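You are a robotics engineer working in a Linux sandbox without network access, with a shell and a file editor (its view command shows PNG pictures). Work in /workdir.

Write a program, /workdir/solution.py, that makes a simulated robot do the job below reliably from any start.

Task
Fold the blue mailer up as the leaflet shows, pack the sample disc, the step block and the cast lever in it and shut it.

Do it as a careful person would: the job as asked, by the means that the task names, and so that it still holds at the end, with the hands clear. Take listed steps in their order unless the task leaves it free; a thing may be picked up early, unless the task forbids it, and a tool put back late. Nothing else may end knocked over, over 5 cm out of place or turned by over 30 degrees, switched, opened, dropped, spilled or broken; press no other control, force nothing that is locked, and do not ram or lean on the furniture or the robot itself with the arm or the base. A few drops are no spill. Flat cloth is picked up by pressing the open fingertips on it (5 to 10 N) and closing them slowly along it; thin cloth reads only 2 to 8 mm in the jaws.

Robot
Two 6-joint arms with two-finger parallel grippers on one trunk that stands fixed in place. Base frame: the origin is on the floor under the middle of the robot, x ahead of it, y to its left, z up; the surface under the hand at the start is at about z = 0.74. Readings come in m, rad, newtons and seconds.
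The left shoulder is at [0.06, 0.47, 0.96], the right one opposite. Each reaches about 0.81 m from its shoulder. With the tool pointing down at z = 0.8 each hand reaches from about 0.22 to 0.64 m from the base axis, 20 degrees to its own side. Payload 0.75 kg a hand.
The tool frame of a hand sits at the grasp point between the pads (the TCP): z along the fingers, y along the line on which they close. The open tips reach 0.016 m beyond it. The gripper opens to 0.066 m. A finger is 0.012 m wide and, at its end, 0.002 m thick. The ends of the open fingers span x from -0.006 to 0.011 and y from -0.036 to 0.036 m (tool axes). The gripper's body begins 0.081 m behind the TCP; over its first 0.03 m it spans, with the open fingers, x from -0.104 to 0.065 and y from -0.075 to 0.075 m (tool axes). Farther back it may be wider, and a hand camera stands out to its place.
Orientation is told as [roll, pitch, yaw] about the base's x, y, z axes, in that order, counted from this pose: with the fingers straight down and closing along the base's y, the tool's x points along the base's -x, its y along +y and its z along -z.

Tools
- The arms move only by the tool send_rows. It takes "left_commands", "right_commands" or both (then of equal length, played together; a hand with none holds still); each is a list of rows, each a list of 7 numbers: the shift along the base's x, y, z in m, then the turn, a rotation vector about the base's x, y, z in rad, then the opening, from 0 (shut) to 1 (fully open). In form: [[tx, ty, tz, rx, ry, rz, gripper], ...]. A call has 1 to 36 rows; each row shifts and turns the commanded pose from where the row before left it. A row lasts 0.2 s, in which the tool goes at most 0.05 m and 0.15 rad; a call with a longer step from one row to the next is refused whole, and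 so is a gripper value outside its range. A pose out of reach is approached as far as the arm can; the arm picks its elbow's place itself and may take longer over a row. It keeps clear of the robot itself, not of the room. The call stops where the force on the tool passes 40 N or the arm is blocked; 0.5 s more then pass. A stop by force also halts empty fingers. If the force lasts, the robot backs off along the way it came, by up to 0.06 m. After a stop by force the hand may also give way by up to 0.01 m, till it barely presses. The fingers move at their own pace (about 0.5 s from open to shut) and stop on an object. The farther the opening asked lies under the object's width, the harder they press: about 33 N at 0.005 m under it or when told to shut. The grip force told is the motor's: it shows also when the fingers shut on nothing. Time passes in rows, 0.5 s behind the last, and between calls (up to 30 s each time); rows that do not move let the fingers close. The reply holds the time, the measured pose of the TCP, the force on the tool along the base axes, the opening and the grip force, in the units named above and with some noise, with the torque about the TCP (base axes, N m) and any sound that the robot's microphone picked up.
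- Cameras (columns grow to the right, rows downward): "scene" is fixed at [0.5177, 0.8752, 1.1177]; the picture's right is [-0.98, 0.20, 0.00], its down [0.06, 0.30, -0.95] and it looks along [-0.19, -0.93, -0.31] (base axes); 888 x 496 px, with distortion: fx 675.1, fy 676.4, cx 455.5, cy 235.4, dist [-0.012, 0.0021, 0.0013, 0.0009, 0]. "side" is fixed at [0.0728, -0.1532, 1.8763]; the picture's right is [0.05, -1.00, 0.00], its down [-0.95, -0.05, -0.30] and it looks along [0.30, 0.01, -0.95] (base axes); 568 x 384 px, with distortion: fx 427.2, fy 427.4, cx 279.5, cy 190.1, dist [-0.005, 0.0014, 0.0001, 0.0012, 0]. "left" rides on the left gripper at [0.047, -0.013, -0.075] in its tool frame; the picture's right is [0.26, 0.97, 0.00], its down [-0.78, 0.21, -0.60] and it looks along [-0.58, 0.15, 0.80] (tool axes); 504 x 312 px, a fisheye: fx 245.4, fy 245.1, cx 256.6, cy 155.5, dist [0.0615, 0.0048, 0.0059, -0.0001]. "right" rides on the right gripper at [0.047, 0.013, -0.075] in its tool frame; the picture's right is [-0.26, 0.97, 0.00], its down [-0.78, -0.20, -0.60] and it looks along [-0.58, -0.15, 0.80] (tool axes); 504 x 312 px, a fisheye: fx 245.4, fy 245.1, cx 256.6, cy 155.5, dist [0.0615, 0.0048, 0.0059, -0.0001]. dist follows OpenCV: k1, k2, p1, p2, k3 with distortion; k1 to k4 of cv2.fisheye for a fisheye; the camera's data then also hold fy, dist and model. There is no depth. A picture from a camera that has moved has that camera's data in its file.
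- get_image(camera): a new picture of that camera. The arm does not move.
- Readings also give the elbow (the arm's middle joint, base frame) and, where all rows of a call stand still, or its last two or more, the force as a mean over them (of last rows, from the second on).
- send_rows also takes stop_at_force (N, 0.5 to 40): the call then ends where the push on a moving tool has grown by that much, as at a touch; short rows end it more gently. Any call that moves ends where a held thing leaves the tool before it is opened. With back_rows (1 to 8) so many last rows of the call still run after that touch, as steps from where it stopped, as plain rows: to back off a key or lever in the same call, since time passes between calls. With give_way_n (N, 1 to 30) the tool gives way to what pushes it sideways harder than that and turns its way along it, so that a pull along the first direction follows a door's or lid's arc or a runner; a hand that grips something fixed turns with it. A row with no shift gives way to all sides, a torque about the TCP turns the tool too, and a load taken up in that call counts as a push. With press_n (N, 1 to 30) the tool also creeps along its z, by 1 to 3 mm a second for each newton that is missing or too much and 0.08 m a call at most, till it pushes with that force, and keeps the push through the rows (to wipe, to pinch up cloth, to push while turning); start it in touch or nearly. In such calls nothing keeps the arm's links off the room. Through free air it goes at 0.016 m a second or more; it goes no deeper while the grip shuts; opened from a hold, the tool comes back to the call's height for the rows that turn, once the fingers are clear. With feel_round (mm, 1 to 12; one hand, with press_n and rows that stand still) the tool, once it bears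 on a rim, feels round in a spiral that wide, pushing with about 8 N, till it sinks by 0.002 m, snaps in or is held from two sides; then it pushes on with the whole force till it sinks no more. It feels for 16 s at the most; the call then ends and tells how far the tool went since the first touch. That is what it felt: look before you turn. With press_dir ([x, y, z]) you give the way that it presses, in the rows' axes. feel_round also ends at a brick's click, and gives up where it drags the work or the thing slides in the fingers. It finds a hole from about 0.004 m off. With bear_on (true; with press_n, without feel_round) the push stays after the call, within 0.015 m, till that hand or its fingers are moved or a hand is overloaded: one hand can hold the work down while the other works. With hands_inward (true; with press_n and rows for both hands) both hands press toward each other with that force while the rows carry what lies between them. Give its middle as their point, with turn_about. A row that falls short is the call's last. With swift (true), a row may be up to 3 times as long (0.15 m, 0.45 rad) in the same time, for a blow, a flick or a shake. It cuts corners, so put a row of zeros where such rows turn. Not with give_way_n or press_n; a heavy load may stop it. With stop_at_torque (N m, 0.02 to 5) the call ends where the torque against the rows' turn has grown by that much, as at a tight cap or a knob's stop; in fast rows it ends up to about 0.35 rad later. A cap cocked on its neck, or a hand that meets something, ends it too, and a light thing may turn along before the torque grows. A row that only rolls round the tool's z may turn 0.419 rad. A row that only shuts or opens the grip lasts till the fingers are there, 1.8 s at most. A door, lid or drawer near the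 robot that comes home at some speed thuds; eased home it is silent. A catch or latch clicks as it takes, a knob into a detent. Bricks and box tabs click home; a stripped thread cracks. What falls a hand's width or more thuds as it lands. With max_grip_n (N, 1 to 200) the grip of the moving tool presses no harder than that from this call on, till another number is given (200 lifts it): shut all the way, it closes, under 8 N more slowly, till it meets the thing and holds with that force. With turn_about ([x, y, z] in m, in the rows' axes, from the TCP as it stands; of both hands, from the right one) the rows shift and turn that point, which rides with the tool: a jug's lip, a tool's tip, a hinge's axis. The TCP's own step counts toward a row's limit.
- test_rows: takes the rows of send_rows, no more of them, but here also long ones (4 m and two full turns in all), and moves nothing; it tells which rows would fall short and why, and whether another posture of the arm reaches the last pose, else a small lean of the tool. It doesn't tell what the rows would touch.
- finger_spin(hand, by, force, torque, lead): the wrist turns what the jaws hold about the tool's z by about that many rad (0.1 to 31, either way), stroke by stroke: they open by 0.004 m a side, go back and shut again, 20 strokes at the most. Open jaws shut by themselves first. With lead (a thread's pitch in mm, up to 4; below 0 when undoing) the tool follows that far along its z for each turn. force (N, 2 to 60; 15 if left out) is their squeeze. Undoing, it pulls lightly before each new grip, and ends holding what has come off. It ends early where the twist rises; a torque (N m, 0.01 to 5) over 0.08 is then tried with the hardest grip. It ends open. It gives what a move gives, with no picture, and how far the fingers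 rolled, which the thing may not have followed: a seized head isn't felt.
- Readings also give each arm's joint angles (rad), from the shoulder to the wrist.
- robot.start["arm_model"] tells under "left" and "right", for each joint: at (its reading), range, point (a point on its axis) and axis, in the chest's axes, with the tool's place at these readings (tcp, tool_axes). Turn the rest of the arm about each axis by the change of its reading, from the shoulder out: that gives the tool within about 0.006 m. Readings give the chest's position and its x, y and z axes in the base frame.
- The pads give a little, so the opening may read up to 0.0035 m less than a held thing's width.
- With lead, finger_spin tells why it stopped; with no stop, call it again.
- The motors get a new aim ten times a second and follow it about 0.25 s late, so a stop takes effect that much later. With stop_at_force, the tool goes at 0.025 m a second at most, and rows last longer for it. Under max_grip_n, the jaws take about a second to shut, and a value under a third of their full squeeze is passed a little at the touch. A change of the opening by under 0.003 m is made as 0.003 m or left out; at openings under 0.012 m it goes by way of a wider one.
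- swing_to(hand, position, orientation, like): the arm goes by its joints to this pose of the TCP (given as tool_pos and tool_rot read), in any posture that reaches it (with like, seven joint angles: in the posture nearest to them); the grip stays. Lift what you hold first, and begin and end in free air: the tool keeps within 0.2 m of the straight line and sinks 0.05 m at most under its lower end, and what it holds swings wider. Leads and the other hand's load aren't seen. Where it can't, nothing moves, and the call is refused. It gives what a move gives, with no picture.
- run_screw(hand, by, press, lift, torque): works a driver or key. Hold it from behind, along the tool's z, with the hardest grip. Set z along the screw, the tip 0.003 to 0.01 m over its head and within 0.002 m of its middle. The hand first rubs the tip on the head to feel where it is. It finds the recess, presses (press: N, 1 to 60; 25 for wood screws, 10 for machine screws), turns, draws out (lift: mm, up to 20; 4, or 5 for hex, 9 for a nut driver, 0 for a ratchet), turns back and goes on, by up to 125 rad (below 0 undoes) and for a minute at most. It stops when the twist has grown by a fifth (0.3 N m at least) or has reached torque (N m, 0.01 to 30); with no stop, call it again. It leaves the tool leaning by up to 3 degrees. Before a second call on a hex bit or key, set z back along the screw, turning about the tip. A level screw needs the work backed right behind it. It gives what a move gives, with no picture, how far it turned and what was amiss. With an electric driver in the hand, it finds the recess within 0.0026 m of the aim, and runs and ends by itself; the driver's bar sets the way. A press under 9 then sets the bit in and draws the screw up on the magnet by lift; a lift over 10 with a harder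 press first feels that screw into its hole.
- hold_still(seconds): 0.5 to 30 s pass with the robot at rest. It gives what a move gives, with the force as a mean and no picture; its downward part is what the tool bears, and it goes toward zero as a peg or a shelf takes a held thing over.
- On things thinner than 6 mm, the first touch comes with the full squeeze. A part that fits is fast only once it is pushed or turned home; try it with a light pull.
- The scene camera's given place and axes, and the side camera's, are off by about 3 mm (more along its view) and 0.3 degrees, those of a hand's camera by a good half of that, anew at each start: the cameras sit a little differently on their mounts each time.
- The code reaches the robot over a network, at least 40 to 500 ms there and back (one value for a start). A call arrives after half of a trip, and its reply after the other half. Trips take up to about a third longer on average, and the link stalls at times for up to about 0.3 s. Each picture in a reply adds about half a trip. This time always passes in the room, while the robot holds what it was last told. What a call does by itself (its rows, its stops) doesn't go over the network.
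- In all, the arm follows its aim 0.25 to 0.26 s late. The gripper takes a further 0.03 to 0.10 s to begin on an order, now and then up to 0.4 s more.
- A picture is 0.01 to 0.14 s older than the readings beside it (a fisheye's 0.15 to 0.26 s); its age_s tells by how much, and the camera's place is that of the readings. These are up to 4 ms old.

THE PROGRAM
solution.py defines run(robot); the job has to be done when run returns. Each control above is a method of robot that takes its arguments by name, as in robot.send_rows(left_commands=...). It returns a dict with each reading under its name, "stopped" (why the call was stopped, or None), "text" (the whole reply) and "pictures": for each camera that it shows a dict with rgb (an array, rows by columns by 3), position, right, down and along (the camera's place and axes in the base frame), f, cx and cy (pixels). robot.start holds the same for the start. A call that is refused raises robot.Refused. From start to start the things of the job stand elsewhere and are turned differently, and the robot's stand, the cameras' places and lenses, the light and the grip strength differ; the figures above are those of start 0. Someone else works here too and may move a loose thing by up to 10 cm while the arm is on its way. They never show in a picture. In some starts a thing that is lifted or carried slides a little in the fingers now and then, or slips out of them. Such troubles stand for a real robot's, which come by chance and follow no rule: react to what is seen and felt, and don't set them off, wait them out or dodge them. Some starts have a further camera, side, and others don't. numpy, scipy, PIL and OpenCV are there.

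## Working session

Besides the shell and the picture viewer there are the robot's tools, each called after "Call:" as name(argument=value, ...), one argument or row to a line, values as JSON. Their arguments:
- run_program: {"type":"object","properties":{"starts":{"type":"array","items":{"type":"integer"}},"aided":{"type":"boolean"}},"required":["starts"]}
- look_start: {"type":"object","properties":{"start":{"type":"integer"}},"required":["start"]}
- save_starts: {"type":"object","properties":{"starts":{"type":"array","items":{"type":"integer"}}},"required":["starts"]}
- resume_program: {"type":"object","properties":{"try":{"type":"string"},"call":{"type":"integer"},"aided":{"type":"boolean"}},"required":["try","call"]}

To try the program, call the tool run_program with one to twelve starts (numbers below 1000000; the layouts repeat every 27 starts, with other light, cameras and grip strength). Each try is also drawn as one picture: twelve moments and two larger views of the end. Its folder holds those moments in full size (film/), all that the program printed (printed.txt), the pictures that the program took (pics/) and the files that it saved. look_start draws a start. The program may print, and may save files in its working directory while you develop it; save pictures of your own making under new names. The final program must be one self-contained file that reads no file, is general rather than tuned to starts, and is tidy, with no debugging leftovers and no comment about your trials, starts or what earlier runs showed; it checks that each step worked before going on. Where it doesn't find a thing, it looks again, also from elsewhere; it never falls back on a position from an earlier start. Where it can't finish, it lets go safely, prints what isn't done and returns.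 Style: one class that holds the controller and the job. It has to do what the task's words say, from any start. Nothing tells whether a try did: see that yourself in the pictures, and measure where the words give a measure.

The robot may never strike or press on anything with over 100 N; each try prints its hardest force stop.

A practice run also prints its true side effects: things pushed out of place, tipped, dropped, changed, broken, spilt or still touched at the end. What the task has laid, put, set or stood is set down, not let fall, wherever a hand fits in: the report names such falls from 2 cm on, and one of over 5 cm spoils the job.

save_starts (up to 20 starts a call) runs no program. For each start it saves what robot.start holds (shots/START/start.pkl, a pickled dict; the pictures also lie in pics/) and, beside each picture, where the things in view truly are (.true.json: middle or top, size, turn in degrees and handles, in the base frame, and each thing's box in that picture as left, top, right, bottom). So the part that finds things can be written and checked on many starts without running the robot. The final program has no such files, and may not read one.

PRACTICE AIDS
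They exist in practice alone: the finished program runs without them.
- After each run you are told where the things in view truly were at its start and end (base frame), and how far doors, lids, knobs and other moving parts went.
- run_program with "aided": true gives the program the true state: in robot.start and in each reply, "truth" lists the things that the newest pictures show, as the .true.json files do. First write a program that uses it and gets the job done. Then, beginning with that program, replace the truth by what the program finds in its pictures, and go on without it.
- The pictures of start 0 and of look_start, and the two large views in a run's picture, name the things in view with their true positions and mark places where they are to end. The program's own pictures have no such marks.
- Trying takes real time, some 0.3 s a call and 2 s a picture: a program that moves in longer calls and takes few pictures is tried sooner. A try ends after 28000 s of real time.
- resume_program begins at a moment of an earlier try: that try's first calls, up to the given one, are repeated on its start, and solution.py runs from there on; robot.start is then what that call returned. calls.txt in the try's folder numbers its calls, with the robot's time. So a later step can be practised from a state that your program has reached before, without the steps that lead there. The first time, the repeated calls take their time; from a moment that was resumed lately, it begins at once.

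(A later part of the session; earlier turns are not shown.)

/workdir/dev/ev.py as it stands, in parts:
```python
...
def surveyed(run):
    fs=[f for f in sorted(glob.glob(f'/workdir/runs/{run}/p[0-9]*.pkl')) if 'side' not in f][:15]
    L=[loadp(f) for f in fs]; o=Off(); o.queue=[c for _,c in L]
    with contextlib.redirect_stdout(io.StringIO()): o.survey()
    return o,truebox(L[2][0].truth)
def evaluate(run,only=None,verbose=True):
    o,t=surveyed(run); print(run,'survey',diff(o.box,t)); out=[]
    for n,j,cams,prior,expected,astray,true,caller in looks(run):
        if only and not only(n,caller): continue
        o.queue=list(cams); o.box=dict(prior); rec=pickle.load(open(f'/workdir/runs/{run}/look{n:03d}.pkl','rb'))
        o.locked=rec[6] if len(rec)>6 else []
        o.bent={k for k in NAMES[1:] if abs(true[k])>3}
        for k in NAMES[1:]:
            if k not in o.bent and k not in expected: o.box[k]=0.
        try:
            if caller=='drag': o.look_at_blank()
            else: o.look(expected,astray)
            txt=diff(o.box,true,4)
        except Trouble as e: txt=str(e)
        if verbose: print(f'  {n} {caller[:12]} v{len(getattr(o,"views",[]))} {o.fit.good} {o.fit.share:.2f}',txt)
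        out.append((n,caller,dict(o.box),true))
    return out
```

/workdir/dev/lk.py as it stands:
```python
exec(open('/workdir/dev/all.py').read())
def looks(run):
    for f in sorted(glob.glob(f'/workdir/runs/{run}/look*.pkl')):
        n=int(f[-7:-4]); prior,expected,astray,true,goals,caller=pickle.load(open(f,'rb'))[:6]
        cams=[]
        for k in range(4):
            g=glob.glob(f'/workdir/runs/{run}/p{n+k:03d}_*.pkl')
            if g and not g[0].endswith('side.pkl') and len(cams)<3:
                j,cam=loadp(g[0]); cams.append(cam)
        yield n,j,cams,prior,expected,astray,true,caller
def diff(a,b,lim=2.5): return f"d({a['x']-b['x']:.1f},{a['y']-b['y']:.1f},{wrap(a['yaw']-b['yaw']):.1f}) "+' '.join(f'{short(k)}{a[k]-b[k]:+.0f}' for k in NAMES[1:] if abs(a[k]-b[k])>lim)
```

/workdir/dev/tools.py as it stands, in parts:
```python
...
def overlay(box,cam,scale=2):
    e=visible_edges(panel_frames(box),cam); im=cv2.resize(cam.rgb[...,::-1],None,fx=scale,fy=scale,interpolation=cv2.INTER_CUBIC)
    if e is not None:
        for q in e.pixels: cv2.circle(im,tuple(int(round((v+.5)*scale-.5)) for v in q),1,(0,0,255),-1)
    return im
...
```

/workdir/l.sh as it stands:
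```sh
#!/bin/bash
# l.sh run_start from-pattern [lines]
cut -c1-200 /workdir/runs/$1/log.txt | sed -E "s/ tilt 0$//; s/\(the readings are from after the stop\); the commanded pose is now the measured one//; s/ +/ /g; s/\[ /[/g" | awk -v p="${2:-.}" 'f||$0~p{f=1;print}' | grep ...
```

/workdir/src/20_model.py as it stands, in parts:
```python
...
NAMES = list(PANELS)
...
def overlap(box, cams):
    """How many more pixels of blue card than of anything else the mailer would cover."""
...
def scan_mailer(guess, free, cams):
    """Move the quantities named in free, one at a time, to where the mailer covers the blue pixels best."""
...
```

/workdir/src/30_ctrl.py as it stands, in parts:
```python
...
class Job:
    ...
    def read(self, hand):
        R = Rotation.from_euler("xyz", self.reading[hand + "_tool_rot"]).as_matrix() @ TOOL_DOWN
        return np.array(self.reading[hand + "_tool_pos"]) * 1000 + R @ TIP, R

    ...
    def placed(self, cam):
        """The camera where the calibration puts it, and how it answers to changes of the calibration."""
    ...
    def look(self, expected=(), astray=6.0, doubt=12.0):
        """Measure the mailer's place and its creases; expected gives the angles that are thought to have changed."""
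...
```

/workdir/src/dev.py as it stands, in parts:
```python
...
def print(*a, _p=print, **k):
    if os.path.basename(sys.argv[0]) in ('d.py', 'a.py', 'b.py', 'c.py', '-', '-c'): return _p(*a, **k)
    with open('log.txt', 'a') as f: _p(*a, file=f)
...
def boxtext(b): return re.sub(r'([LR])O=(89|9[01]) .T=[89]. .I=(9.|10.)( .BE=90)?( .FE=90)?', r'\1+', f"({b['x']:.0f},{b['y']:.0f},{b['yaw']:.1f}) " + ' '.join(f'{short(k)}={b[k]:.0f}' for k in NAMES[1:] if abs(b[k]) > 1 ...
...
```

Call:
run_program(
  starts=[0,5,20,17],
  aided=true,
)

```text
start 0: the program ran to its end; ended at 658 s after 386 calls; force stops 0; side effects: none; picture: runs/080_start0/film.png
truly, at the start (base frame, m): blue mailer middle [0.281, 0.065, 0.741], turned -86.0 degrees; sample disc middle [0.59, 0.192, 0.748], turned -117.0 degrees; blue mailer inside top [0.285, 0.065, 0.743], turned -86.0 degrees; step block middle [0.525, 0.305, 0.748], turned -134.0 degrees; cast lever middle [0.506, -0.288, 0.748], turned 172.0 degrees; blue mailer left lid wing middle [0.463, 0.191, 0.741], turned to 0.0 degrees (shut 90.0, open 0.0); blue mailer left back ear middle [0.366, 0.194, 0.741], turned to 0.0 degrees (shut 90.0, open 0.0); blue mailer right wall top middle [0.294, -0.106, 0.741], turned to 0.0 degrees (shut 90.0, open 0.0); blue mailer right inner wall middle [0.297, -0.143, 0.741], turned to 0.0 degrees (shut 90.0, open 0.0); blue mailer left inner wall middle [0.266, 0.272, 0.741], turned to 0.0 degrees (shut 90.0, open 0.0); blue mailer right outer wall middle [0.291, -0.068, 0.741], turned to 0.0 degrees (shut 90.0, open 0.0); blue mailer left wall top middle [0.268, 0.235, 0.741], turned to 0.0 degrees (shut 90.0, open 0.0); blue mailer right back ear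 middle [0.385, -0.051, 0.741], turned to 0.0 degrees (shut 90.0, open 0.0); blue mailer left outer wall middle [0.271, 0.197, 0.741], turned to 0.0 degrees (shut 90.0, open 0.0); blue mailer right front ear middle [0.196, -0.065, 0.741], turned to -0.0 degrees (shut 90.0, open 0.0); blue mailer lid middle [0.471, 0.079, 0.741], turned to -0.0 degrees (shut 90.0, open 0.0)
truly, at the end (base frame, m): blue mailer middle [0.339, 0.018, 0.741], turned -105.0 degrees; sample disc middle [0.332, 0.439, 0.748], turned 57.0 degrees; blue mailer inside top [0.343, 0.017, 0.743], turned -105.0 degrees; step block middle [0.428, 0.438, 0.748], turned -1.0 degrees; cast lever middle [0.424, -0.439, 0.748], turned 2.0 degrees; blue mailer right lid wing middle [0.39, -0.112, 0.868], turned to 0.7 degrees (shut 90.0, open 0.0); blue mailer right inner wall middle [0.286, -0.184, 0.743], turned to 0.4 degrees (shut 90.0, open 0.0); blue mailer left wall top middle [0.363, 0.11, 0.811], turned to 79.3 degrees (shut 90.0, open 0.0); blue mailer left lid wing middle [0.447, 0.106, 0.868], turned to 0.6 degrees (shut 90.0, open 0.0); blue mailer right wall top middle [0.296, -0.148, 0.742], turned to 0.5 degrees (shut 90.0, open 0.0); blue mailer left outer wall middle [0.363, 0.113, 0.776], turned to 89.7 degrees (shut 90.0, open 0.0); blue mailer left inner wall middle [0.362, 0.106, 0.778], turned to 100.0 degrees (shut 90.0, open 0.0); blue mailer right back ear middle [0.388, -0.115, 0.774], turned to -40.7 degrees (shut 90.0, open 0.0); blue mailer right outer wall middle [0.305, -0.111, 0.742], turned to 0.3 degrees (shut 90.0, open 0.0); blue mailer right front ear middle [0.233, -0.075, 0.775], turned to -38.0 degrees (shut 90.0, open 0.0); blue mailer tuck flap middle [0.447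, -0.01, 0.953], turned to -1.0 degrees (shut 90.0, open 0.0)
truly, parts that move: blue mailer left lid wing turns from 90 (shut) to 0 (open) degrees: 0 at the start, 0 to 1.2 on the way, 0.6 at the end; blue mailer left back ear turns from 90 (shut) to 0 (open) degrees: 0 at the start, -76 to 156 on the way, 89.5 at the end; blue mailer right wall top turns from 90 (shut) to 0 (open) degrees: 0 at the start, -0.1 to 0.6 on the way, 0.5 at the end; blue mailer right inner wall turns from 90 (shut) to 0 (open) degrees: 0 at the start, -0.1 to 0.4 on the way, 0.4 at the end; blue mailer left inner wall turns from 90 (shut) to 0 (open) degrees: 0 at the start, -0.1 to 111.5 on the way, 100 at the end; blue mailer right outer wall turns from 90 (shut) to 0 (open) degrees: 0 at the start, 0 to 1.9 on the way, 0.3 at the end; blue mailer left wall top turns from 90 (shut) to 0 (open) degrees: 0 at the start, -0.1 to 94.9 on the way, 79.3 at the end; blue mailer right back ear turns from 90 (shut) to 0 (open) degrees: 0 at the start, -76 to 0.4 on the way, -40.7 at the end

start 5: the program ran to its end; ended at 771 s after 406 calls; force stops 0; side effects: none; picture: runs/080_start5/film.png
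truly, at the start (base frame, m): blue mailer middle [0.252, -0.059, 0.741], turned -108.0 degrees; sample disc middle [0.588, 0.117, 0.748], turned -151.0 degrees; blue mailer inside top [0.256, -0.06, 0.743], turned -108.0 degrees; step block middle [0.39, 0.221, 0.748], turned 66.0 degrees; cast lever middle [0.37, -0.346, 0.748], turned 21.0 degrees; blue mailer right lid wing middle [0.4, -0.224, 0.741], turned to 0.0 degrees (shut 90.0, open 0.0); blue mailer lid middle [0.434, -0.117, 0.741], turned to -0.0 degrees (shut 90.0, open 0.0); blue mailer right back ear middle [0.305, -0.204, 0.741], turned to 0.0 degrees (shut 90.0, open 0.0); blue mailer back wall middle [0.344, -0.088, 0.741], turned to -0.0 degrees (shut 90.0, open 0.0); blue mailer tuck flap middle [0.52, -0.144, 0.741], turned to -0.0 degrees (shut 90.0, open 0.0); blue mailer left inner wall middle [0.315, 0.139, 0.741], turned to 0.0 degrees (shut 90.0, open 0.0); blue mailer left wall top middle [0.304, 0.104, 0.741], turned to 0.0 degrees (shut 90.0, open 0.0); blue mailer right outer wall middle [0.212, -0.186, 0.741], turned to 0.0 degrees (shut 90.0, open 0.0); blue mailer left outer wall middle [0.293, 0.068, 0.741], turned to 0.0 degrees (shut 90.0, open 0.0); blue mailer left lid wing middle [0.468, -0.009, 0.741], turned to 0.0 degrees (shut 90.0, open 0.0); blue mailer right wall top middle [0.2, -0.222, 0.741], turned to 0.0 degrees (shut 90.0, open 0.0)
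truly, at the end (base frame, m): blue mailer middle [0.342, 0.013, 0.741], turned -104.0 degrees; sample disc middle [0.332, 0.437, 0.748], turned 28.0 degrees; blue mailer inside top [0.346, 0.012, 0.743], turned -104.0 degrees; step block middle [0.437, 0.436, 0.748], turned -179.0 degrees; cast lever middle [0.429, -0.443, 0.748], turned 0.0 degrees; blue mailer right lid wing middle [0.393, -0.116, 0.868], turned to 0.6 degrees (shut 90.0, open 0.0); blue mailer right inner wall middle [0.291, -0.189, 0.743], turned to 0.4 degrees (shut 90.0, open 0.0); blue mailer left lid wing middle [0.448, 0.102, 0.868], turned to 0.6 degrees (shut 90.0, open 0.0); blue mailer left wall top middle [0.365, 0.105, 0.811], turned to 78.5 degrees (shut 90.0, open 0.0); blue mailer right wall top middle [0.3, -0.153, 0.742], turned to 0.6 degrees (shut 90.0, open 0.0); blue mailer left outer wall middle [0.366, 0.108, 0.776], turned to 89.7 degrees (shut 90.0, open 0.0); blue mailer right back ear middle [0.392, -0.12, 0.774], turned to -39.8 degrees (shut 90.0, open 0.0); blue mailer left inner wall middle [0.365, 0.101, 0.778], turned to 100.8 degrees (shut 90.0, open 0.0); blue mailer right outer wall middle [0.31, -0.116, 0.742], turned to 0.4 degrees (shut 90.0, open 0.0); blue mailer right front ear middle [0.24, -0.084, 0.775], turned to -28.8 degrees (shut 90.0, open 0.0); blue mailer tuck flap middle [0.446, -0.014, 0.955], turned to -1.0 degrees (shut 90.0, open 0.0)
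truly, parts that move: blue mailer right lid wing turns from 90 (shut) to 0 (open) degrees: 0 at the start, 0 to 8 on the way, 0.6 at the end; blue mailer lid turns from 90 (shut) to 0 (open) degrees: -0 at the start, -35.9 to 8.6 on the way, -14.7 at the end; blue mailer right back ear turns from 90 (shut) to 0 (open) degrees: 0 at the start, -75.5 to 0.3 on the way, -39.8 at the end; blue mailer back wall turns from 90 (shut) to 0 (open) degrees: -0 at the start, -0 to 161.4 on the way, 88.1 at the end; blue mailer tuck flap turns from 90 (shut) to 0 (open) degrees: -0 at the start, -1.3 to -0 on the way, -1 at the end; blue mailer left inner wall turns from 90 (shut) to 0 (open) degrees: 0 at the start, -0.1 to 111.1 on the way, 100.8 at the end; blue mailer left wall top turns from 90 (shut) to 0 (open) degrees: 0 at the start, 0 to 90.5 on the way, 78.5 at the end; blue mailer right outer wall turns from 90 (shut) to 0 (open) degrees: 0 at the start, 0 to 2 on the way, 0.4 at the end

start 20: the program ran to its end; ended at 487 s after 280 calls; force stops 2, the hardest at 41 N; side effects: labbox left inner is still touched; picture: runs/080_start20/film.png
truly, at the start (base frame, m): blue mailer middle [0.325, 0.051, 0.741], turned -93.0 degrees; sample disc middle [0.596, 0.25, 0.748], turned -76.0 degrees; blue mailer inside top [0.329, 0.051, 0.743], turned -93.0 degrees; step block middle [0.46, 0.274, 0.748], turned 102.0 degrees; cast lever middle [0.391, -0.224, 0.748], turned -147.0 degrees; blue mailer left inner wall middle [0.335, 0.259, 0.741], turned to 0.0 degrees (shut 90.0, open 0.0); blue mailer left wall top middle [0.333, 0.221, 0.741], turned to 0.0 degrees (shut 90.0, open 0.0); blue mailer left back ear middle [0.425,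 0.168, 0.741], turned to 0.0 degrees (shut 90.0, open 0.0); blue mailer left outer wall middle [0.331, 0.184, 0.741], turned to 0.0 degrees (shut 90.0, open 0.0); blue mailer left lid wing middle [0.521, 0.154, 0.741], turned to 0.0 degrees (shut 90.0, open 0.0); blue mailer right outer wall middle [0.318, -0.082, 0.741], turned to 0.0 degrees (shut 90.0, open 0.0); blue mailer right front ear middle [0.224, -0.067, 0.741], turned to -0.0 degrees (shut 90.0, open 0.0); blue mailer right wall top middle [0.316, -0.12, 0.741], turned to 0.0 degrees (shut 90.0, open 0.0); blue mailer right inner wall middle [0.314, -0.157, 0.741], turned to 0.0 degrees (shut 90.0, open 0.0); blue mailer left front ear middle [0.236, 0.178, 0.741], turned to -0.0 degrees (shut 90.0, open 0.0); blue mailer right back ear middle [0.413, -0.076, 0.741], turned to 0.0 degrees (shut 90.0, open 0.0)
truly, at the end (base frame, m): blue mailer middle [0.392, 0.091, 0.757], turned 1.0 degrees; sample disc middle [0.335, 0.437, 0.748], turned 89.0 degrees; blue mailer inside top [0.392, 0.096, 0.758], turned 1.0 degrees; step block middle [0.43, 0.436, 0.748], turned 1.0 degrees; cast lever middle [0.432, -0.439, 0.748], turned 178.0 degrees; blue mailer right lid wing middle [0.503, 0.277, 0.774], turned to 0.9 degrees (shut 90.0, open 0.0); blue mailer front wall middle [0.392, 0.044, 0.805], turned to 95.7 degrees (shut 90.0, open 0.0); blue mailer right back ear middle [0.513, 0.184, 0.75], turned to -0.0 degrees (shut 90.0, open 0.0); blue mailer left front ear middle [0.277, 0.025, 0.81], turned to -41.7 degrees (shut 90.0, open 0.0); blue mailer right front ear middle [0.508, 0.027, 0.81], turned to -41.5 degrees (shut 90.0, open 0.0); blue mailer lid middle [0.39, 0.276, 0.774], turned to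 -1.4 degrees (shut 90.0, open 0.0); blue mailer back wall middle [0.391, 0.184, 0.751], turned to 29.7 degrees (shut 90.0, open 0.0); blue mailer right outer wall middle [0.525, 0.093, 0.757], turned to 0.3 degrees (shut 90.0, open 0.0); blue mailer right wall top middle [0.562, 0.093, 0.758], turned to -0.4 degrees (shut 90.0, open 0.0); blue mailer left outer wall middle [0.259, 0.09, 0.757], turned to 0.2 degrees (shut 90.0, open 0.0); blue mailer right inner wall middle [0.6, 0.093, 0.757], turned to -0.5 degrees (shut 90.0, open 0.0)
truly, parts that move: blue mailer left inner wall turns from 90 (shut) to 0 (open) degrees: 0 at the start, -0.1 to 0.1 on the way, -0.1 at the end; blue mailer left wall top turns from 90 (shut) to 0 (open) degrees: 0 at the start, -0.7 to 1.5 on the way, -0.4 at the end; blue mailer left back ear turns from 90 (shut) to 0 (open) degrees: 0 at the start, 0 to 1 on the way, 1 at the end; blue mailer left outer wall turns from 90 (shut) to 0 (open) degrees: 0 at the start, -11.9 to 0.7 on the way, 0.2 at the end; blue mailer left lid wing turns from 90 (shut) to 0 (open) degrees: 0 at the start, 0 to 1.2 on the way, 1.1 at the end; blue mailer right outer wall turns from 90 (shut) to 0 (open) degrees: 0 at the start, 0 to 0.6 on the way, 0.3 at the end; blue mailer right front ear turns from 90 (shut) to 0 (open) degrees: -0 at the start, -74.1 to 0.2 on the way, -41.5 at the end; blue mailer right wall top turns from 90 (shut) to 0 (open) degrees: 0 at the start, -0.4 to 0.3 on the way, -0.4 at the end

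start 17: the program ran to its end; ended at 660 s after 355 calls; force stops 2, the hardest at 43 N; side effects: labbox front is still touched; labbox lid is still touched; picture: runs/080_start17/film.png
truly, at the start (base frame, m): blue mailer middle [0.371, 0.184, 0.741], turned 172.0 degrees; sample disc middle [0.534, 0.424, 0.748], turned -26.0 degrees; blue mailer inside top [0.37, 0.18, 0.743], turned 172.0 degrees; step block middle [0.362, 0.446, 0.748], turned 69.0 degrees; cast lever middle [0.456, -0.304, 0.748], turned 80.0 degrees; blue mailer right lid wing middle [0.232, 0.011, 0.741], turned to 0.0 degrees (shut 90.0, open 0.0); blue mailer lid middle [0.344, -0.005, 0.741], turned to -0.0 degrees (shut 90.0, open 0.0); blue mailer right back ear middle [0.236, 0.107, 0.741], turned to 0.0 degrees (shut 90.0, open 0.0); blue mailer back wall middle [0.357, 0.088, 0.741], turned to -0.0 degrees (shut 90.0, open 0.0); blue mailer tuck flap middle [0.331, -0.095, 0.741], turned to -0.0 degrees (shut 90.0, open 0.0); blue mailer left lid wing middle [0.455, -0.021, 0.741], turned to 0.0 degrees (shut 90.0, open 0.0); blue mailer right outer wall middle [0.239, 0.202, 0.741], turned to -0.0 degrees (shut 90.0, open 0.0); blue mailer left back ear middle [0.479, 0.073, 0.741], turned to 0.0 degrees (shut 90.0, open 0.0); blue mailer right wall top middle [0.201, 0.208, 0.741], turned to -0.0 degrees (shut 90.0, open 0.0); blue mailer right inner wall middle [0.165, 0.213, 0.741], turned to -0.0 degrees (shut 90.0, open 0.0); blue mailer left outer wall middle [0.502, 0.165, 0.741], turned to 0.0 degrees (shut 90.0, open 0.0)
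truly, at the end (base frame, m): blue mailer middle [0.387, 0.088, 0.755], turned -21.0 degrees; sample disc middle [0.533, 0.422, 0.748], turned -27.0 degrees; blue mailer inside top [0.388, 0.091, 0.758], turned -21.0 degrees; step block middle [0.362, 0.446, 0.748], turned 69.0 degrees; cast lever middle [0.419, -0.443, 0.748], turned 179.0 degrees; blue mailer front wall middle [0.364, 0.029, 0.776], turned to 98.3 degrees (shut 90.0, open 0.0); blue mailer back wall middle [0.408, 0.141, 0.803], turned to 82.2 degrees (shut 90.0, open 0.0); blue mailer left front ear middle [0.25, 0.054, 0.773], turned to -42.4 degrees (shut 90.0, open 0.0); blue mailer right front ear middle [0.465, -0.03, 0.773], turned to -43.3 degrees (shut 90.0, open 0.0); blue mailer left back ear middle [0.294, 0.185, 0.802], turned to 0.8 degrees (shut 90.0, open 0.0); blue mailer lid middle [0.404, 0.13, 0.897], turned to 3.2 degrees (shut 90.0, open 0.0); blue mailer right back ear middle [0.522, 0.096, 0.802], turned to 0.1 degrees (shut 90.0, open 0.0); blue mailer left outer wall middle [0.263, 0.136, 0.755], turned to 0.1 degrees (shut 90.0, open 0.0); blue mailer right outer wall middle [0.511, 0.039, 0.756], turned to 0.8 degrees (shut 90.0, open 0.0); blue mailer left lid wing middle [0.298, 0.171, 0.897], turned to 0.9 degrees (shut 90.0, open 0.0); blue mailer right lid wing middle [0.509, 0.089, 0.897], turned to 1.0 degrees (shut 90.0, open 0.0)
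truly, parts that move: blue mailer right lid wing turns from 90 (shut) to 0 (open) degrees: 0 at the start, 0 to 7.8 on the way, 1 at the end; blue mailer lid turns from 90 (shut) to 0 (open) degrees: -0 at the start, -2.2 to 8.6 on the way, 3.2 at the end; blue mailer right back ear turns from 90 (shut) to 0 (open) degrees: 0 at the start, 0 to 0.4 on the way, 0.1 at the end; blue mailer back wall turns from 90 (shut) to 0 (open) degrees: -0 at the start, -0 to 88.6 on the way, 82.2 at the end; blue mailer tuck flap turns from 90 (shut) to 0 (open) degrees: -0 at the start, -5.6 to -0 on the way, -0.4 at the end; blue mailer left lid wing turns from 90 (shut) to 0 (open) degrees: 0 at the start, 0 to 1.2 on the way, 0.9 at the end; blue mailer right outer wall turns from 90 (shut) to 0 (open) degrees: -0 at the start, -1.8 to 0.8 on the way, 0.8 at the end; blue mailer left back ear turns from 90 (shut) to 0 (open) degrees: 0 at the start, 0 to 1 on the way, 0.8 at the end
```

```bash
cd /workdir; for s in 20 17; do echo "--- $s"; ./l.sh 080_start$s "MARK clearing" 80 | grep -v -e "^ slip" -e " table r" | cut -c1-170; done
```

```text
--- 20
==== MARK clearing the table 102 t 171.6
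103 look (324,52,-2.8) [860 0.94 x1] d(-0.9,1.4,0.2) 
111 l at [-27. 145.9 2.5] err [1.9 1.7 1.5] F [-6.2 -1. -9.2] w 0.0
111 r at [104.5 -41.7 2.9] err [0.1 -3.9 1.9] F [4.8 6.9 -8.8] w 0.0
116 look (331,77,54.1) [702 0.95 x1] d(0.0,2.4,0.1) 
124 l at [97.4 3.8 1.9] err [-6.3 0.2 0.9] F [-2.4 -3.1 -6.3] w 0.0
124 r at [-37.5 -180.2 2.8] err [-4.2 -4.7 1.8] F [6.4 -2.2 -8.6] w 0.0
129 look (374,38,81.9) [710 0.94 x1] d(-0.3,2.2,-0.1) 
141 look (376,36,82.0) [477 0.95 x1] d(-0.4,1.7,0.0) 
150 slid r at [-102.5 33.7 20.6] err [-2.3 -6.6 0.1] F [10. 5.9 -6.1] w 66.0
151 lift r at [-51.7 46.9 79.7] err [19.2 13.2 7.9] F [1.9 -1.9 -1.1] w 65.6
151 TRUE (379,40,81.0) front=14
151 l at [19.5 27.4 2.4] err [-2.1 -2. -0. ] F [-3.6 -0.6 -8.6] w 0.0
156 look (378,42,81.4) front=15 [455 0.93 x1] d(-0.7,2.0,0.4) 
164 r at [-12.3 28.4 20.3] err [-1.8 -1.6 -6.6] F [0.7 0.7 -13.1] w 0.0
164 l at [13.4 28.8 2.4] err [-1.3 -2.5 -0. ] F [-0.5 -0.4 -10.9] w 0.0
166 max TRUE (380,42,82.0) front=160 LFE=-74 RFE=-74
173 look (379,44,81.7) front=97 LFE=-44 RFE=-45 [812 0.94 x1] d(-0.5,2.3,-0.3) 
==== MARK raising the front wall 175 t 299.7
207 look (379,44,81.3) front=93 back=7 LFE=-44 RFE=-45 [244 0.89 x1] d(-0.4,1.5,0.3) 
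210 pass 1 TRUE (380,44,81.0) front=92 back=90 lid=8 LFE=-42 RFE=-42 RW=8
216 look (380,46,81.0) front=93 back=34 LFE=-42 RFE=-45 [632 0.90 x1] d(0.1,1.7,-0.0) 
==== MARK back broken 218 t 370.3
 # 221 ['stopped in row 1 (right hand): the force on the tool passed its limit at 41 N ']
raising the back wall: stopped in row 1 (right hand): the force on the tool passed its limit at 41 N 
==== TROUBLE 221
228 look (373,42,77.9) front=96 back=35 LFE=-42 RBE=-6 RFE=-45 [633 0.91 x1] d(0.5,1.6,-0.1) RBE=0
==== MARK back broken 230 t 399.6
 # 234 ['stopped in row 1 (right hand): the force on the tool passed its limit at 40 N ']
raising the back wall: stopped in row 1 (right hand): the force on the tool passed its limit at 40 N 
==== TROUBLE 234
241 look (389,37,85.9) front=76 back=16 lid=-3 LFE=-43 RBE=-1 RFE=-45 [387 0.47 x3] d(0.6,-0.2,0.9) front=96 back=30
278 look (389,37,85.9) front=85 back=2 lid=-3 LFE=-43 RBE=-1 RFE=-45 [124 0.42 x3] d(-3.4,-54.2,-5.1) front=96 back=30
raising the back wall: the mailer does not look as expected
==== TROUBLE 280
Not done: raising the back wall, folding the left side
--- 17
==== MARK clearing the table 82 t 154.1
 83 look (370,187,-97.2) [713 0.98 x1] d(-0.7,2.9,0.8) 
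 91 l at [-4.6 -32.4 1.3] err [-0.3 0.2 0.3] F [2.8 -4.9 -6.5] w 0.0
 91 r at [206.6 54.7 3.3] err [2.3 1.7 2.3] F [6.4 -0.9 -8.3] w 0.0
 96 look (331,82,-72.1) [688 0.96 x1] d(1.5,2.1,0.9) 
104 l at [-117.8 11.9 1.4] err [-0.1 3.8 0.4] F [-1. -6.2 -9. ] w 0.0
104 r at [101.4 70. 3.8] err [1.9 1.4 2.8] F [-4.8 7.1 -9.5] w 0.0
109 look (336,80,-19.4) [766 0.95 x1] d(1.6,1.9,0.6) 
117 l at [-70.2 99.2 1.2] err [0.4 0.3 0.2] F [-4.8 -2.2 -7.1] w 0.0
117 r at [111.6 -40.8 3.4] err [2.4 -3.6 2.4] F [2.5 8.2 -10.3] w 0.0
122 look (332,78,36.1) [737 0.94 x1] d(1.3,3.2,1.1) 
130 l at [83.3 95.6 1.1] err [2.8 4.4 0.1] F [-4.8 3. -8.8] w 0.0
130 r at [-5.4 -118.1 3.6] err [1. -1.1 2.6] F [8.5 1.5 -10.6] w 0.0
135 look (329,80,56.1) [646 0.92 x1] d(2.3,2.7,1.1) 
143 l at [100.2 -5.2 0.9] err [-3.7 -0.4 -0.1] F [-1.8 -3. -9.1] w 0.0
143 r at [-45. -179.5 2.8] err [-2.5 -3.1 1.8] F [6.4 -4.3 -8.9] w 0.0
148 look (362,42,76.7) [647 0.93 x1] d(2.6,2.9,0.7) 
156 l at [132.5 -24.3 1. ] err [5. -1.5 0. ] F [3.5 2.2 -8.9] w 0.0
156 r at [-86.9 -89.2 3.1] err [0.5 2.1 2.1] F [5.1 -5.6 -10.4] w 0.0
161 look (377,50,82.4) [643 0.92 x1] d(2.2,2.8,0.4) 
174 look (378,49,82.4) [381 0.87 x1] d(2.4,3.1,0.4) 
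184 slid r at [-100.2 41.3 21. ] err [-1.2 0.9 0.1] F [13.8 3.3 -12. ] w 65.9
185 lift r at [-53.6 49.9 78.2] err [15.1 8.6 6.1] F [3.9 -2.4 0.3] w 65.9
185 TRUE (380,55,80.0) front=14
185 l at [20.8 25. 0.8] err [1. -4.2 -0.6] F [-5.7 -1.7 -14.3] w 0.0
190 look (383,58,81.0) front=13 [366 0.92 x1] d(3.1,2.6,1.0) 
199 r at [-13.3 28.7 19.4] err [-2.9 -1.3 -7.4] F [7.1 -0.8 -18.8] w 0.0
199 l at [12.2 27.9 0.9] err [2.3 -5.1 -0.6] F [-5. -1.9 -15.2] w 0.0
201 max TRUE (381,56,81.0) front=161 LFE=-77 RFE=-77
208 look (384,59,81.4) front=97 LFE=-46 RFE=-47 [742 0.89 x1] d(3.2,3.2,0.4) 
==== MARK raising the front wall 210 t 384.6
241 look (385,59,80.6) front=92 back=8 LFE=-47 RFE=-47 [280 0.90 x1] d(1.6,3.8,0.6) 
244 pass 1 TRUE (383,55,80.0) front=92 back=89 lid=9 LFE=-44 RFE=-44 RW=8
250 look (385,57,81.0) front=94 back=35 LFE=-43 RFE=-49 [768 0.89 x1] d(3.1,2.8,1.0) 
==== MARK back broken 252 t 458.4
 # 255 ['stopped in row 1 (right hand): the force on the tool passed its limit at 40 N ']
raising the back wall: stopped in row 1 (right hand): the force on the tool passed its limit at 40 N 
==== TROUBLE 255
262 look (372,59,76.6) front=97 back=36 LFE=-44 RBE=-13 RFE=-48 [688 0.89 x1] d(2.2,3.4,0.6) RBE=0
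==== MARK back broken 264 t 487.5
 # 268 ['stopped in row 1 (right hand): the force on the tool passed its limit at 43 N ']
raising the back wall: stopped in row 1 (right hand): the force on the tool passed its limit at 43 N 
==== TROUBLE 268
275 look (384,65,80.9) front=74 back=16 lid=-2 LFE=-44 RBE=-2 RFE=-40 [403 0.52 x3] d(1.6,1.1,0.9) front=97 back=30
312 look (394,121,86.3) front=96 back=30 LFE=-44 RFE=-46 [254 0.90 x3] d(0.9,3.5,1.3) 
315 pass 1 TRUE (402,114,68.0) front=111 back=69 lid=-2 tuck=-6 LFE=-44 RFE=-44 RW=2 tilt 11
321 look (398,127,70.4) front=81 back=20 lid=-2 LFE=6 RBE=-1 RFE=46 [435 0.62 x3] d(0.4,1.9,0.4) front=96 back=33 LFE=-44
==== MARK back broken 323 t 601.3
 # 324 ['right hand out of reach, approached as far as the arm can: row 33 (row 33: the arm is stretched; short by 0.013 m and 0.087 rad)']
 # 325 ['right hand out of reach, approached as far as the arm can: row 1 (row 1: the arm is stretched; short by 0.045 m and 0.14 rad)']
 # 326 ['right hand out of reach, approached as far as the arm can: row 1 (row 1: the arm is stretched; short by 0.038 m and 0.105 rad)']
 # 327 ['right hand out of reach, approached as far as the arm can: row 1 (row 1: joint 2 at its end (1 is at the shoulder); short by 0.036 m and 0.105 rad)']
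 # 328 ['right hand out of reach, approached as far as the arm can: row 1 (row 1: joint 2 at its end (1 is at the shoulder); short by 0.042 m and 0.122 rad)']
 # 329 ['right hand out of reach, approached as far as the arm can: row 1 (row 1: joint 2 at its end (1 is at the shoulder); short by 0.038 m and 0.105 rad)']
 # 330 ['right hand out of reach, approached as far as the arm can: row 1 (row 1: joint 2 at its end (1 is at the shoulder); short by 0.045 m and 0.14 rad)']
 # 331 ['right hand out of reach, approached as far as the arm can: row 1 (row 1: joint 2 at its end (1 is at the shoulder); short by 0.045 m and 0.14 rad)']
 # 332 ['right hand out of reach, approached as far as the arm can: row 1 (row 1: joint 2 at its end (1 is at the shoulder); short by 0.046 m and 0.122 rad)']
 # 333 ['right hand out of reach, approached as far as the arm can: row 1 (row 1: joint 2 at its end (1 is at the shoulder); short by 0.048 m and 0.122 rad)']
 # 334 ['right hand out of reach, approached as far as the arm can: row 1 (row 1: joint 2 at its end (1 is at the shoulder); short by 0.045 m and 0.105 rad)']
 # 335 ['right hand out of reach, approached as far as the arm can: row 1 (row 1: joint 2 at its end (1 is at the shoulder); short by 0.047 m and 0.105 rad)']
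 # 336 ['right hand out of reach, approached as far as the arm can: row 1 (row 1: joint 2 at its end (1 is at the shoulder); short by 0.046 m and 0.105 rad)']
348 look (399,128,70.5) front=66 back=19 lid=-3 LFE=3 RFE=-25 [276 0.59 x3] d(-0.1,2.4,0.5) front=96 back=32 LFE=-44 RFE=-44
352 l at [61.2 0.9 60.6] err [-0.7 0.9 -0.9] F [-2.6 -0.5 -1.8] w 0.0
352 r at [-73. 2.6 4.2] err [-10.8 1.9 -20.1] F [2.9 -0.4 -5.6] w 0.0
353 upright TRUE (396,117,69.0) front=98 back=65 lid=2 LFE=-44 RFE=-44 tilt 17
 # 355 ['stopped in row 8 (right hand): the arm was blocked (hand on something outside); the commanded pose is now the measured one']
raising the back wall: stopped in row 8 (right hand): the arm was blocked (hand on something outside); the commanded pose is now the measured one
==== TROUBLE 355
Not done: raising the back wall, folding the left side
```

```bash
cd /workdir; for s in 0 5; do echo "--- $s"; ./l.sh 080_start$s "MARK clearing" 140 | grep -v -e "^ slip" -e " table r" -e " ear \["| cut -c1-150; done
```

```text
--- 0
==== MARK clearing the table 106 t 165.8
107 look (284,64,4.6) [751 0.97 x1] d(3.4,-0.6,0.6) 
114 l at [69.7 134. 1.7] err [1.4 3.3 0.7] F [-4.3 4.2 -8.3] w 0.0
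114 r at [108.8 -94.6 2.4] err [-0.7 -3.5 1.4] F [5.8 3.9 -8.3] w 0.0
119 look (330,79,29.6) [839 0.95 x1] d(3.7,0.7,0.6) 
127 l at [70. 101.5 1.7] err [4.4 -0.6 0.7] F [-6.4 2.3 -8.8] w 0.0
127 r at [16.4 -120.8 2.2] err [-0. -2.9 1.2] F [8.4 1.8 -10.2] w 0.0
132 look (324,79,54.4) [693 0.92 x1] d(3.0,0.6,0.4) 
140 l at [103.1 -3. 1.5] err [-4. 1. 0.5] F [-3.4 -2.3 -8.5] w 0.0
140 r at [-34. -183.4 1.8] err [-2.6 -1.6 0.8] F [8.2 -4.4 -9. ] w 0.0
145 look (364,41,78.6) [721 0.96 x1] d(3.8,1.0,0.6) 
153 l at [130.7 -27.4 1.4] err [3.8 -1. 0.4] F [3.7 0.8 -6.9] w 0.0
153 r at [-93.8 -82.2 2.1] err [-2.7 2. 1.1] F [4. -5.6 -8.7] w 0.0
158 look (378,49,83.0) [734 0.96 x1] d(3.1,1.2,0.0) 
169 look (379,48,83.1) [477 0.96 x1] d(2.8,1.2,0.1) 
178 slid r at [-102.9 35.1 19.9] err [-1.5 -4.8 0.2] F [10.4 3.7 -4.9] w 66.0
179 lift r at [-51.6 46.9 81.9] err [19.7 11.8 10.8] F [2.9 -0.7 -0.7] w 66.0
179 TRUE (379,54,82.0) front=14
179 l at [22.3 25.2 1.5] err [0. -3.6 -0.5] F [-5.6 0.3 -13. ] w 0.0
184 look (382,54,82.6) front=14 [455 0.97 x1] d(3.3,0.4,0.6) 
192 r at [-12.2 27.2 18.8] err [-1.8 -2.8 -8.1] F [4.6 -0.1 -16.7] w 0.0
192 l at [16.6 27. 1.1] err [1.3 -4.6 -0.8] F [-3.5 0. -14.6] w 0.0
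194 max TRUE (381,56,83.0) front=161 LFE=-76 RFE=-76
201 look (384,56,83.3) front=98 LFE=-45 RFE=-46 [834 0.95 x1] d(3.2,0.5,0.3) 
==== MARK raising the front wall 203 t 321.1
236 look (388,59,82.6) front=94 back=7 LFE=-45 RFE=-47 [278 0.92 x1] d(3.7,1.6,0.6) 
239 pass 1 TRUE (385,58,82.0) front=92 back=89 lid=8 LFE=-44 RFE=-44 RW=8
245 look (388,57,82.5) front=94 back=35 LFE=-44 RFE=-46 [670 0.91 x1] d(3.5,0.3,0.5) 
==== MARK back broken 247 t 386.9
265 look (385,35,83.0) front=69 back=30 LFE=-33 RFE=-36 [288 0.80 x1] d(3.8,-0.9,0.0) front=76
271 l at [64.1 2.3 56.1] err [2.2 2.3 -5.3] F [-2.1 0.8 3.1] w 0.0
271 r at [-3.7 -4.5 6.6] err [0.5 -0.3 -1. ] F [5. -1.8 -18.5] w 0.0
272 upright TRUE (381,36,83.0) front=76 back=91 LFE=-34 RFE=-34 tilt 1
274 l at [12.3 1.7 31.4] err [2. 1.7 -4.9] F [-1. 0.2 -12.8] w 0.0
276 alone TRUE (382,31,82.0) front=81 back=147 lid=-17 LBE=-25 RBE=-25 RFE=-33
278 l at [3.2 0.4 18.2] err [0.7 0.4 -2.7] F [0.8 1.4 -17.7] w 0.0
278 r at [-183.7 -1.1 113.5] err [6.3 -1.1 13.5] F [-1.2 0.5 0.7] w 0.0
280 max TRUE (383,27,82.0) front=81 back=162 lid=-18 LBE=-76 RBE=-76 RFE=-35
286 look (385,28,81.8) front=77 back=98 lid=-19 LBE=-43 LFE=-35 RBE=-45 RFE=-37 [657 0.89 x1] d(3.3,0.3,0.8) 
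==== MARK raising the back wall 288 t 463.0
304 look (343,18,-14.7) front=90 back=92 lid=-17 LBE=-43 LFE=-38 RBE=-44 RFE=-34 [918 0.87 x1] d(2.8,-0.1,0.3) LFE=-48
317 look (344,14,-14.9) front=90 back=89 lid=-17 LBE=-44 LFE=-42 RBE=-44 RFE=-36 [571 0.94 x1] d(3.1,-0.7,0.1) 
321 left front ear l at [-116.4 116.4 42.1] err [0.1 0.6 -0.1] F [-1.9 1. 0.2] w 0.0
323 left front ear l at [-39.9 62.6 39.3] err [-4.6 -0.3 -2.4] F [1.1 -2.1 -0.9] w 0.0
323 r at [-61. -60.4 48.5] err [-0.1 0.5 0.6] F [0. 1. -11.4] w 2.0
324 max TRUE (341,15,-15.0) front=90 back=89 LBE=-43 LFE=156 RFE=-38
328 look (345,15,-15.0) front=89 back=89 lid=-16 LBE=-44 LFE=95 RBE=-44 RFE=-35 [582 0.97 x1] d(3.6,-0.4,-0.0) 
 ear angle 99.0
335 left back ear l at [126.2 118.8 11.9] err [1.3 0.6 2.5] F [-1.2 -0.1 2.3] w 0.0
337 left back ear l at [46.1 62.3 31.8] err [5.8 2.7 6.9] F [1.6 -2.9 -1.2] w 0.0
337 r at [-61.1 -60.7 48.4] err [0.1 0.8 0.5] F [0. 0.2 -10.7] w 2.0
338 max TRUE (342,15,-16.0) front=91 back=81 lid=-16 LBE=156 LFE=93 RFE=-38
343 look (345,14,-15.2) front=87 back=82 lid=-16 LBE=95 LFE=99 RBE=-44 RFE=-35 [595 0.97 x1] d(3.2,-0.5,0.8) LFE=93
 ear angle 93.0
==== MARK ears 345 t 579.5
350 lifted TRUE (342,14,-16.0) front=87 back=82 LFE=93 RO=2 RBE=-42 RFE=-38 tilt 5
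353 l at [-9.4 91.9 149.1] err [-1.4 0. -4.4] F [1.3 -0.6 1.4] w 64.7
354 max TRUE (342,14,-15.0) front=90 back=83 LO=80 LT=6 LI=6 LBE=92 LFE=93 RFE=-38
360 look (345,12,-15.1) front=88 back=82 lid=-16 LO=39 LBE=93 LFE=99 RBE=-44 RFE=-35 [471 0.92 x1] d(2.7,-1.6,-0.1) LFE=93
==== MARK broken 362 t 615.9
367 l at [-15.4 86.8 6.1] err [-1.4 3.1 -4.3] F [2.9 -1.3 -1.1] w 34.3
368 low TRUE (342,14,-16.0) front=90 back=85 LO=89 LT=95 LI=65 LBE=90 LFE=90 RFE=-38
369 l at [-13.8 97.6 6. ] err [0.2 2.6 -3.8] F [-3.3 3.9 -0.6] w 8.9
370 shut TRUE (342,14,-16.0) front=90 back=86 LO=90 LT=69 LI=112 LBE=90 LFE=90 RFE=-38
90.3 68.6 111.5 tab 91.99 2.78
==== MARK rolled 370 t 634.3
373 16 l at [-16.1 99.1 20.9] err [-2.4 1.6 -5.1] F [-0.6 1. -0.7] w 9.2
grip 18.8
 # 374 ['heard: click, click']
374 l at [-18. 99.5 15.7] err [-1.9 0.4 0.8] F [1.1 1.1 -25.4] w 9.2
90.3 79.9 100.4 tab 91.87 1.48 heard: click, click
384 look (342,17,-14.3) front=90 back=90 lid=-19 L+ RBE=-42 RFE=-37 [910 0.92 x1] d(3.5,-0.6,0.7) 
==== MARK folding the left side 386 t 657.3
--- 5
==== MARK clearing the table 129 t 222.8
130 look (251,-57,-17.6) [711 0.98 x1] d(-1.4,2.3,0.4) 
138 l at [7.9 277.3 1.7] err [-1.3 -0.3 0.7] F [-1. 4. -8.5] w 0.0
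138 r at [132.3 82.5 3.2] err [1.2 -5.3 2.2] F [2.2 6.8 -8.2] w 0.0
143 look (330,71,7.3) [874 0.97 x1] d(-1.5,2.5,0.3) 
151 l at [-0.9 130.8 2. ] err [2.1 2. 1. ] F [-6.2 1.1 -7.6] w 0.0
151 r at [80. -83.1 2.7] err [-0.5 -2.5 1.7] F [6.4 6.3 -10.5] w 0.0
156 look (328,78,53.0) [709 0.95 x1] d(-1.4,3.2,-0.0) 
164 l at [99.6 4.8 1.9] err [-4.8 1.4 0.9] F [-2.3 -2.2 -7.4] w 0.0
164 r at [-32.5 -183.5 3.2] err [-5.4 -3.7 2.2] F [6.2 -3.5 -7.5] w 0.0
169 look (363,40,77.6) [724 0.96 x1] d(-1.5,2.6,0.6) 
177 l at [133.4 -24.3 1.6] err [4.4 -1.3 0.6] F [3.8 3.2 -9.3] w 0.0
177 r at [-87.8 -84.6 3.2] err [-0.6 2.2 2.2] F [4.3 -6.4 -9.5] w 0.0
182 look (377,48,83.0) [715 0.94 x1] d(-1.7,2.4,-0.0) 
194 look (379,46,83.1) [471 0.96 x1] d(-1.6,2.7,0.1) 
203 slid r at [-101.7 41.4 20. ] err [-0.7 1.4 0.3] F [8.2 4.3 -3.8] w 66.1
204 lift r at [-55.9 49. 74.7] err [14.3 7.6 3.6] F [3.3 -1. -0.5] w 66.1
204 TRUE (385,52,82.0) front=12
204 l at [20.5 26.4 2.6] err [-0.7 -3.7 0.3] F [-4.9 -1.4 -10.5] w 0.0
209 look (383,54,82.0) front=12 [439 0.98 x1] d(-2.1,1.9,0.0) 
217 r at [-14. 27. 18.2] err [-3.5 -3. -8.7] F [4.5 -0.6 -16. ] w 0.0
217 l at [13.5 27. 2.2] err [1.4 -5.8 -0.1] F [-3.7 -1.7 -13.4] w 0.0
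219 max TRUE (388,55,83.0) front=160 LFE=-76 RFE=-76
226 look (386,57,83.0) front=98 LFE=-46 RFE=-46 [826 0.94 x1] d(-1.9,3.4,0.0) 
==== MARK raising the front wall 228 t 401.5
259 look (387,59,82.4) front=93 back=7 LFE=-45 RFE=-47 [244 0.90 x1] d(-2.0,2.6,0.4) 
262 pass 1 TRUE (390,57,82.0) front=92 back=89 lid=9 LFE=-43 RFE=-43 RW=8
268 look (388,59,81.7) front=94 back=35 LFE=-45 RFE=-46 [672 0.90 x1] d(-1.2,2.3,0.7) 
==== MARK back broken 270 t 474.0
287 look (388,42,81.6) front=67 back=32 LFE=-19 RFE=-21 [301 0.91 x1] d(-1.3,2.5,0.6) 
291 l at [63. 1.2 60.5] err [1.1 1.2 -1. ] F [-1.4 -0.3 -2.8] w 0.0
291 r at [-11.1 -2.3 6.1] err [-0.5 -0.3 -0.9] F [3.5 -2.5 -20.6] w 0.0
292 upright TRUE (389,39,81.0) front=72 back=90 LFE=-18 RFE=-18
294 l at [12. 4.5 31.5] err [1.8 4.5 -4.9] F [-1. -0.7 -13.2] w 0.0
296 alone TRUE (389,34,81.0) front=79 back=146 lid=-15 LBE=-23 LFE=-27 RBE=-23
298 l at [2.9 2.5 17.9] err [0.3 2.5 -3. ] F [1.3 1.1 -16.6] w 0.0
298 r at [-186.3 -0.4 110.5] err [3.7 -0.4 10.5] F [-1. 0.7 1.1] w 0.0
300 max TRUE (391,29,80.0) front=80 back=161 lid=-16 LBE=-76 LFE=-29 RBE=-76
306 look (387,34,79.3) front=77 back=99 lid=-18 LBE=-44 LFE=-33 RBE=-46 RFE=-31 [653 0.91 x1] d(-1.4,2.4,0.3) 
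==== MARK raising the back wall 308 t 554.8
322 look (346,15,-14.7) front=91 back=93 lid=-16 LBE=-43 LFE=-29 RBE=-44 RFE=-29 [941 0.89 x1] d(-1.1,2.4,0.3) 
334 look (344,14,-14.8) front=92 back=90 lid=-15 LBE=-43 LFE=-29 RBE=-44 RFE=-28 [600 0.96 x1] d(-1.5,1.6,0.2) 
338 left front ear l at [-111.9 125.4 42.3] err [-1.3 0.8 -0.5] F [-0.6 0.4 -1. ] w 0.0
340 left front ear l at [-39. 62.8 37.4] err [-4.5 -0.1 -3.8] F [1.4 -2.5 -0.5] w 0.0
340 r at [-61. -61. 46.9] err [0.5 -0.8 -1. ] F [0.3 3.2 -11.4] w 1.7
341 max TRUE (346,12,-15.0) front=90 back=90 LBE=-43 LFE=155 RFE=-29
345 look (345,14,-14.9) front=89 back=90 lid=-14 LBE=-43 LFE=94 RBE=-44 RFE=-27 [669 0.98 x1] d(-1.4,2.1,0.1) 
 ear angle 96.0
352 left back ear l at [125.5 119.3 8.3] err [1. 0.4 -1.1] F [-4.8 1.4 2.6] w 0.0
354 left back ear l at [45.9 61.4 32.4] err [5.7 1.9 7.5] F [3.1 -1.2 -0.8] w 0.0
354 r at [-60.8 -60.9 46.7] err [0.6 -0. -1.2] F [0.3 0.5 -11.2] w 1.7
355 max TRUE (346,12,-15.0) front=91 back=81 lid=-14 LBE=156 LFE=92 RFE=-29
360 look (345,15,-15.0) front=88 back=82 lid=-15 LBE=96 LFE=96 RBE=-44 RFE=-26 [608 0.97 x1] d(-0.7,2.7,0.0) 
 ear angle 93.0
==== MARK ears 362 t 680.8
370 lifted TRUE (346,13,-15.0) front=87 back=83 LFE=92 RO=2 RBE=-41 RFE=-29 tilt 6
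373 l at [-7.6 92.4 152.2] err [0.4 0.5 -1.2] F [0.7 -1.6 1. ] w 63.6
374 max TRUE (346,10,-15.0) front=90 back=83 LO=79 LT=7 LI=6 LBE=93 LFE=92 RFE=-29
380 look (345,12,-14.7) front=88 back=83 lid=-14 LO=39 LBE=93 LFE=96 RBE=-44 RFE=-26 [483 0.93 x1] d(-1.4,2.1,0.3) 
==== MARK broken 382 t 723.2
387 l at [-15.1 86.9 7.9] err [-1.1 3.2 -2.5] F [2.9 -1.9 -1. ] w 34.2
388 low TRUE (346,10,-15.0) front=90 back=84 LO=89 LT=90 LI=72 LBE=90 LFE=91 RFE=-29
389 l at [-14.5 95.7 7.4] err [-0.5 0.7 -2.4] F [-2.8 3.7 -0.3] w 8.7
390 shut TRUE (346,11,-15.0) front=90 back=84 LO=90 LT=69 LI=111 LBE=90 LFE=90 RFE=-29
90.3 69.0 111.1 tab 91.97 2.74
==== MARK rolled 390 t 743.9
393 16 l at [-17.3 97.1 22.3] err [-2.8 1.4 -3.7] F [-2.6 3.3 1. ] w 9.0
grip 19.9
 # 394 ['heard: click, click']
394 l at [-20.3 97.7 10.9] err [-3.1 0.6 -5.4] F [-1.5 5.3 -19.4] w 9.5
90.3 79.7 100.6 tab 91.88 1.50 heard: click, click
404 look (341,15,-14.1) front=90 back=90 lid=-17 L+ RBE=-41 RFE=-28 [945 0.93 x1] d(-0.7,2.1,-0.1) 
==== MARK folding the left side 406 t 769.4
```

```bash
cd /workdir; python3 - <<'EOF'
s=open('dev/ev.py').read()
s=s.replace("""        o.bent={k for k in NAMES[1:] if abs(true[k])>3}
        for k in NAMES[1:]:
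            if k not in o.bent and k not in expected: o.box[k]=0.
""","""        o.bent=set(rec[7]); more=rec[8]
""").replace("if caller=='drag'","if caller in('drag','place_blank')").replace("o.look(expected,astray)","o.look(expected,astray,*more)")
open('dev/ev.py','w').write(s)
EOF
cat > /tmp/a.py <<'EOF'
exec(open('/workdir/dev/ev.py').read())
o,t=surveyed('080_start20')
for n,j,cams,prior,expected,astray,true,caller in looks('080_start20'):
    if n==241:
        print(boxtext(prior),expected); print(boxtext(true))
        V=[o.placed(c) for c in cams]
        loose={"x":20,"y":20,"yaw":8,**dict.fromkeys(expected,25)}
        g=scan_mailer(prior,loose,V); print(boxtext(g),overlap(g,V),overlap(true,V),overlap(prior,V))
        b=dict(true); b['y']+=2
        ims=[overlay(b,c,1) for c in V]
        cv2.imwrite('v/o.png',np.vstack([np.pad(ims[2],((0,0),(0,120),(0,0))),np.hstack(ims[:2])]))
EOF
python3 /tmp/a.py
```

```text
Traceback (most recent call last):
  File "/tmp/a.py", line 2, in <module>
    o,t=surveyed('080_start20')
        ~~~~~~~~^^^^^^^^^^^^^^^
  File "<string>", line 14, in surveyed
  File "<string>", line 724, in survey
  File "<string>", line 522, in restart
  File "<string>", line 508, in read
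AttributeError: 'Off' object has no attribute 'reading'
```

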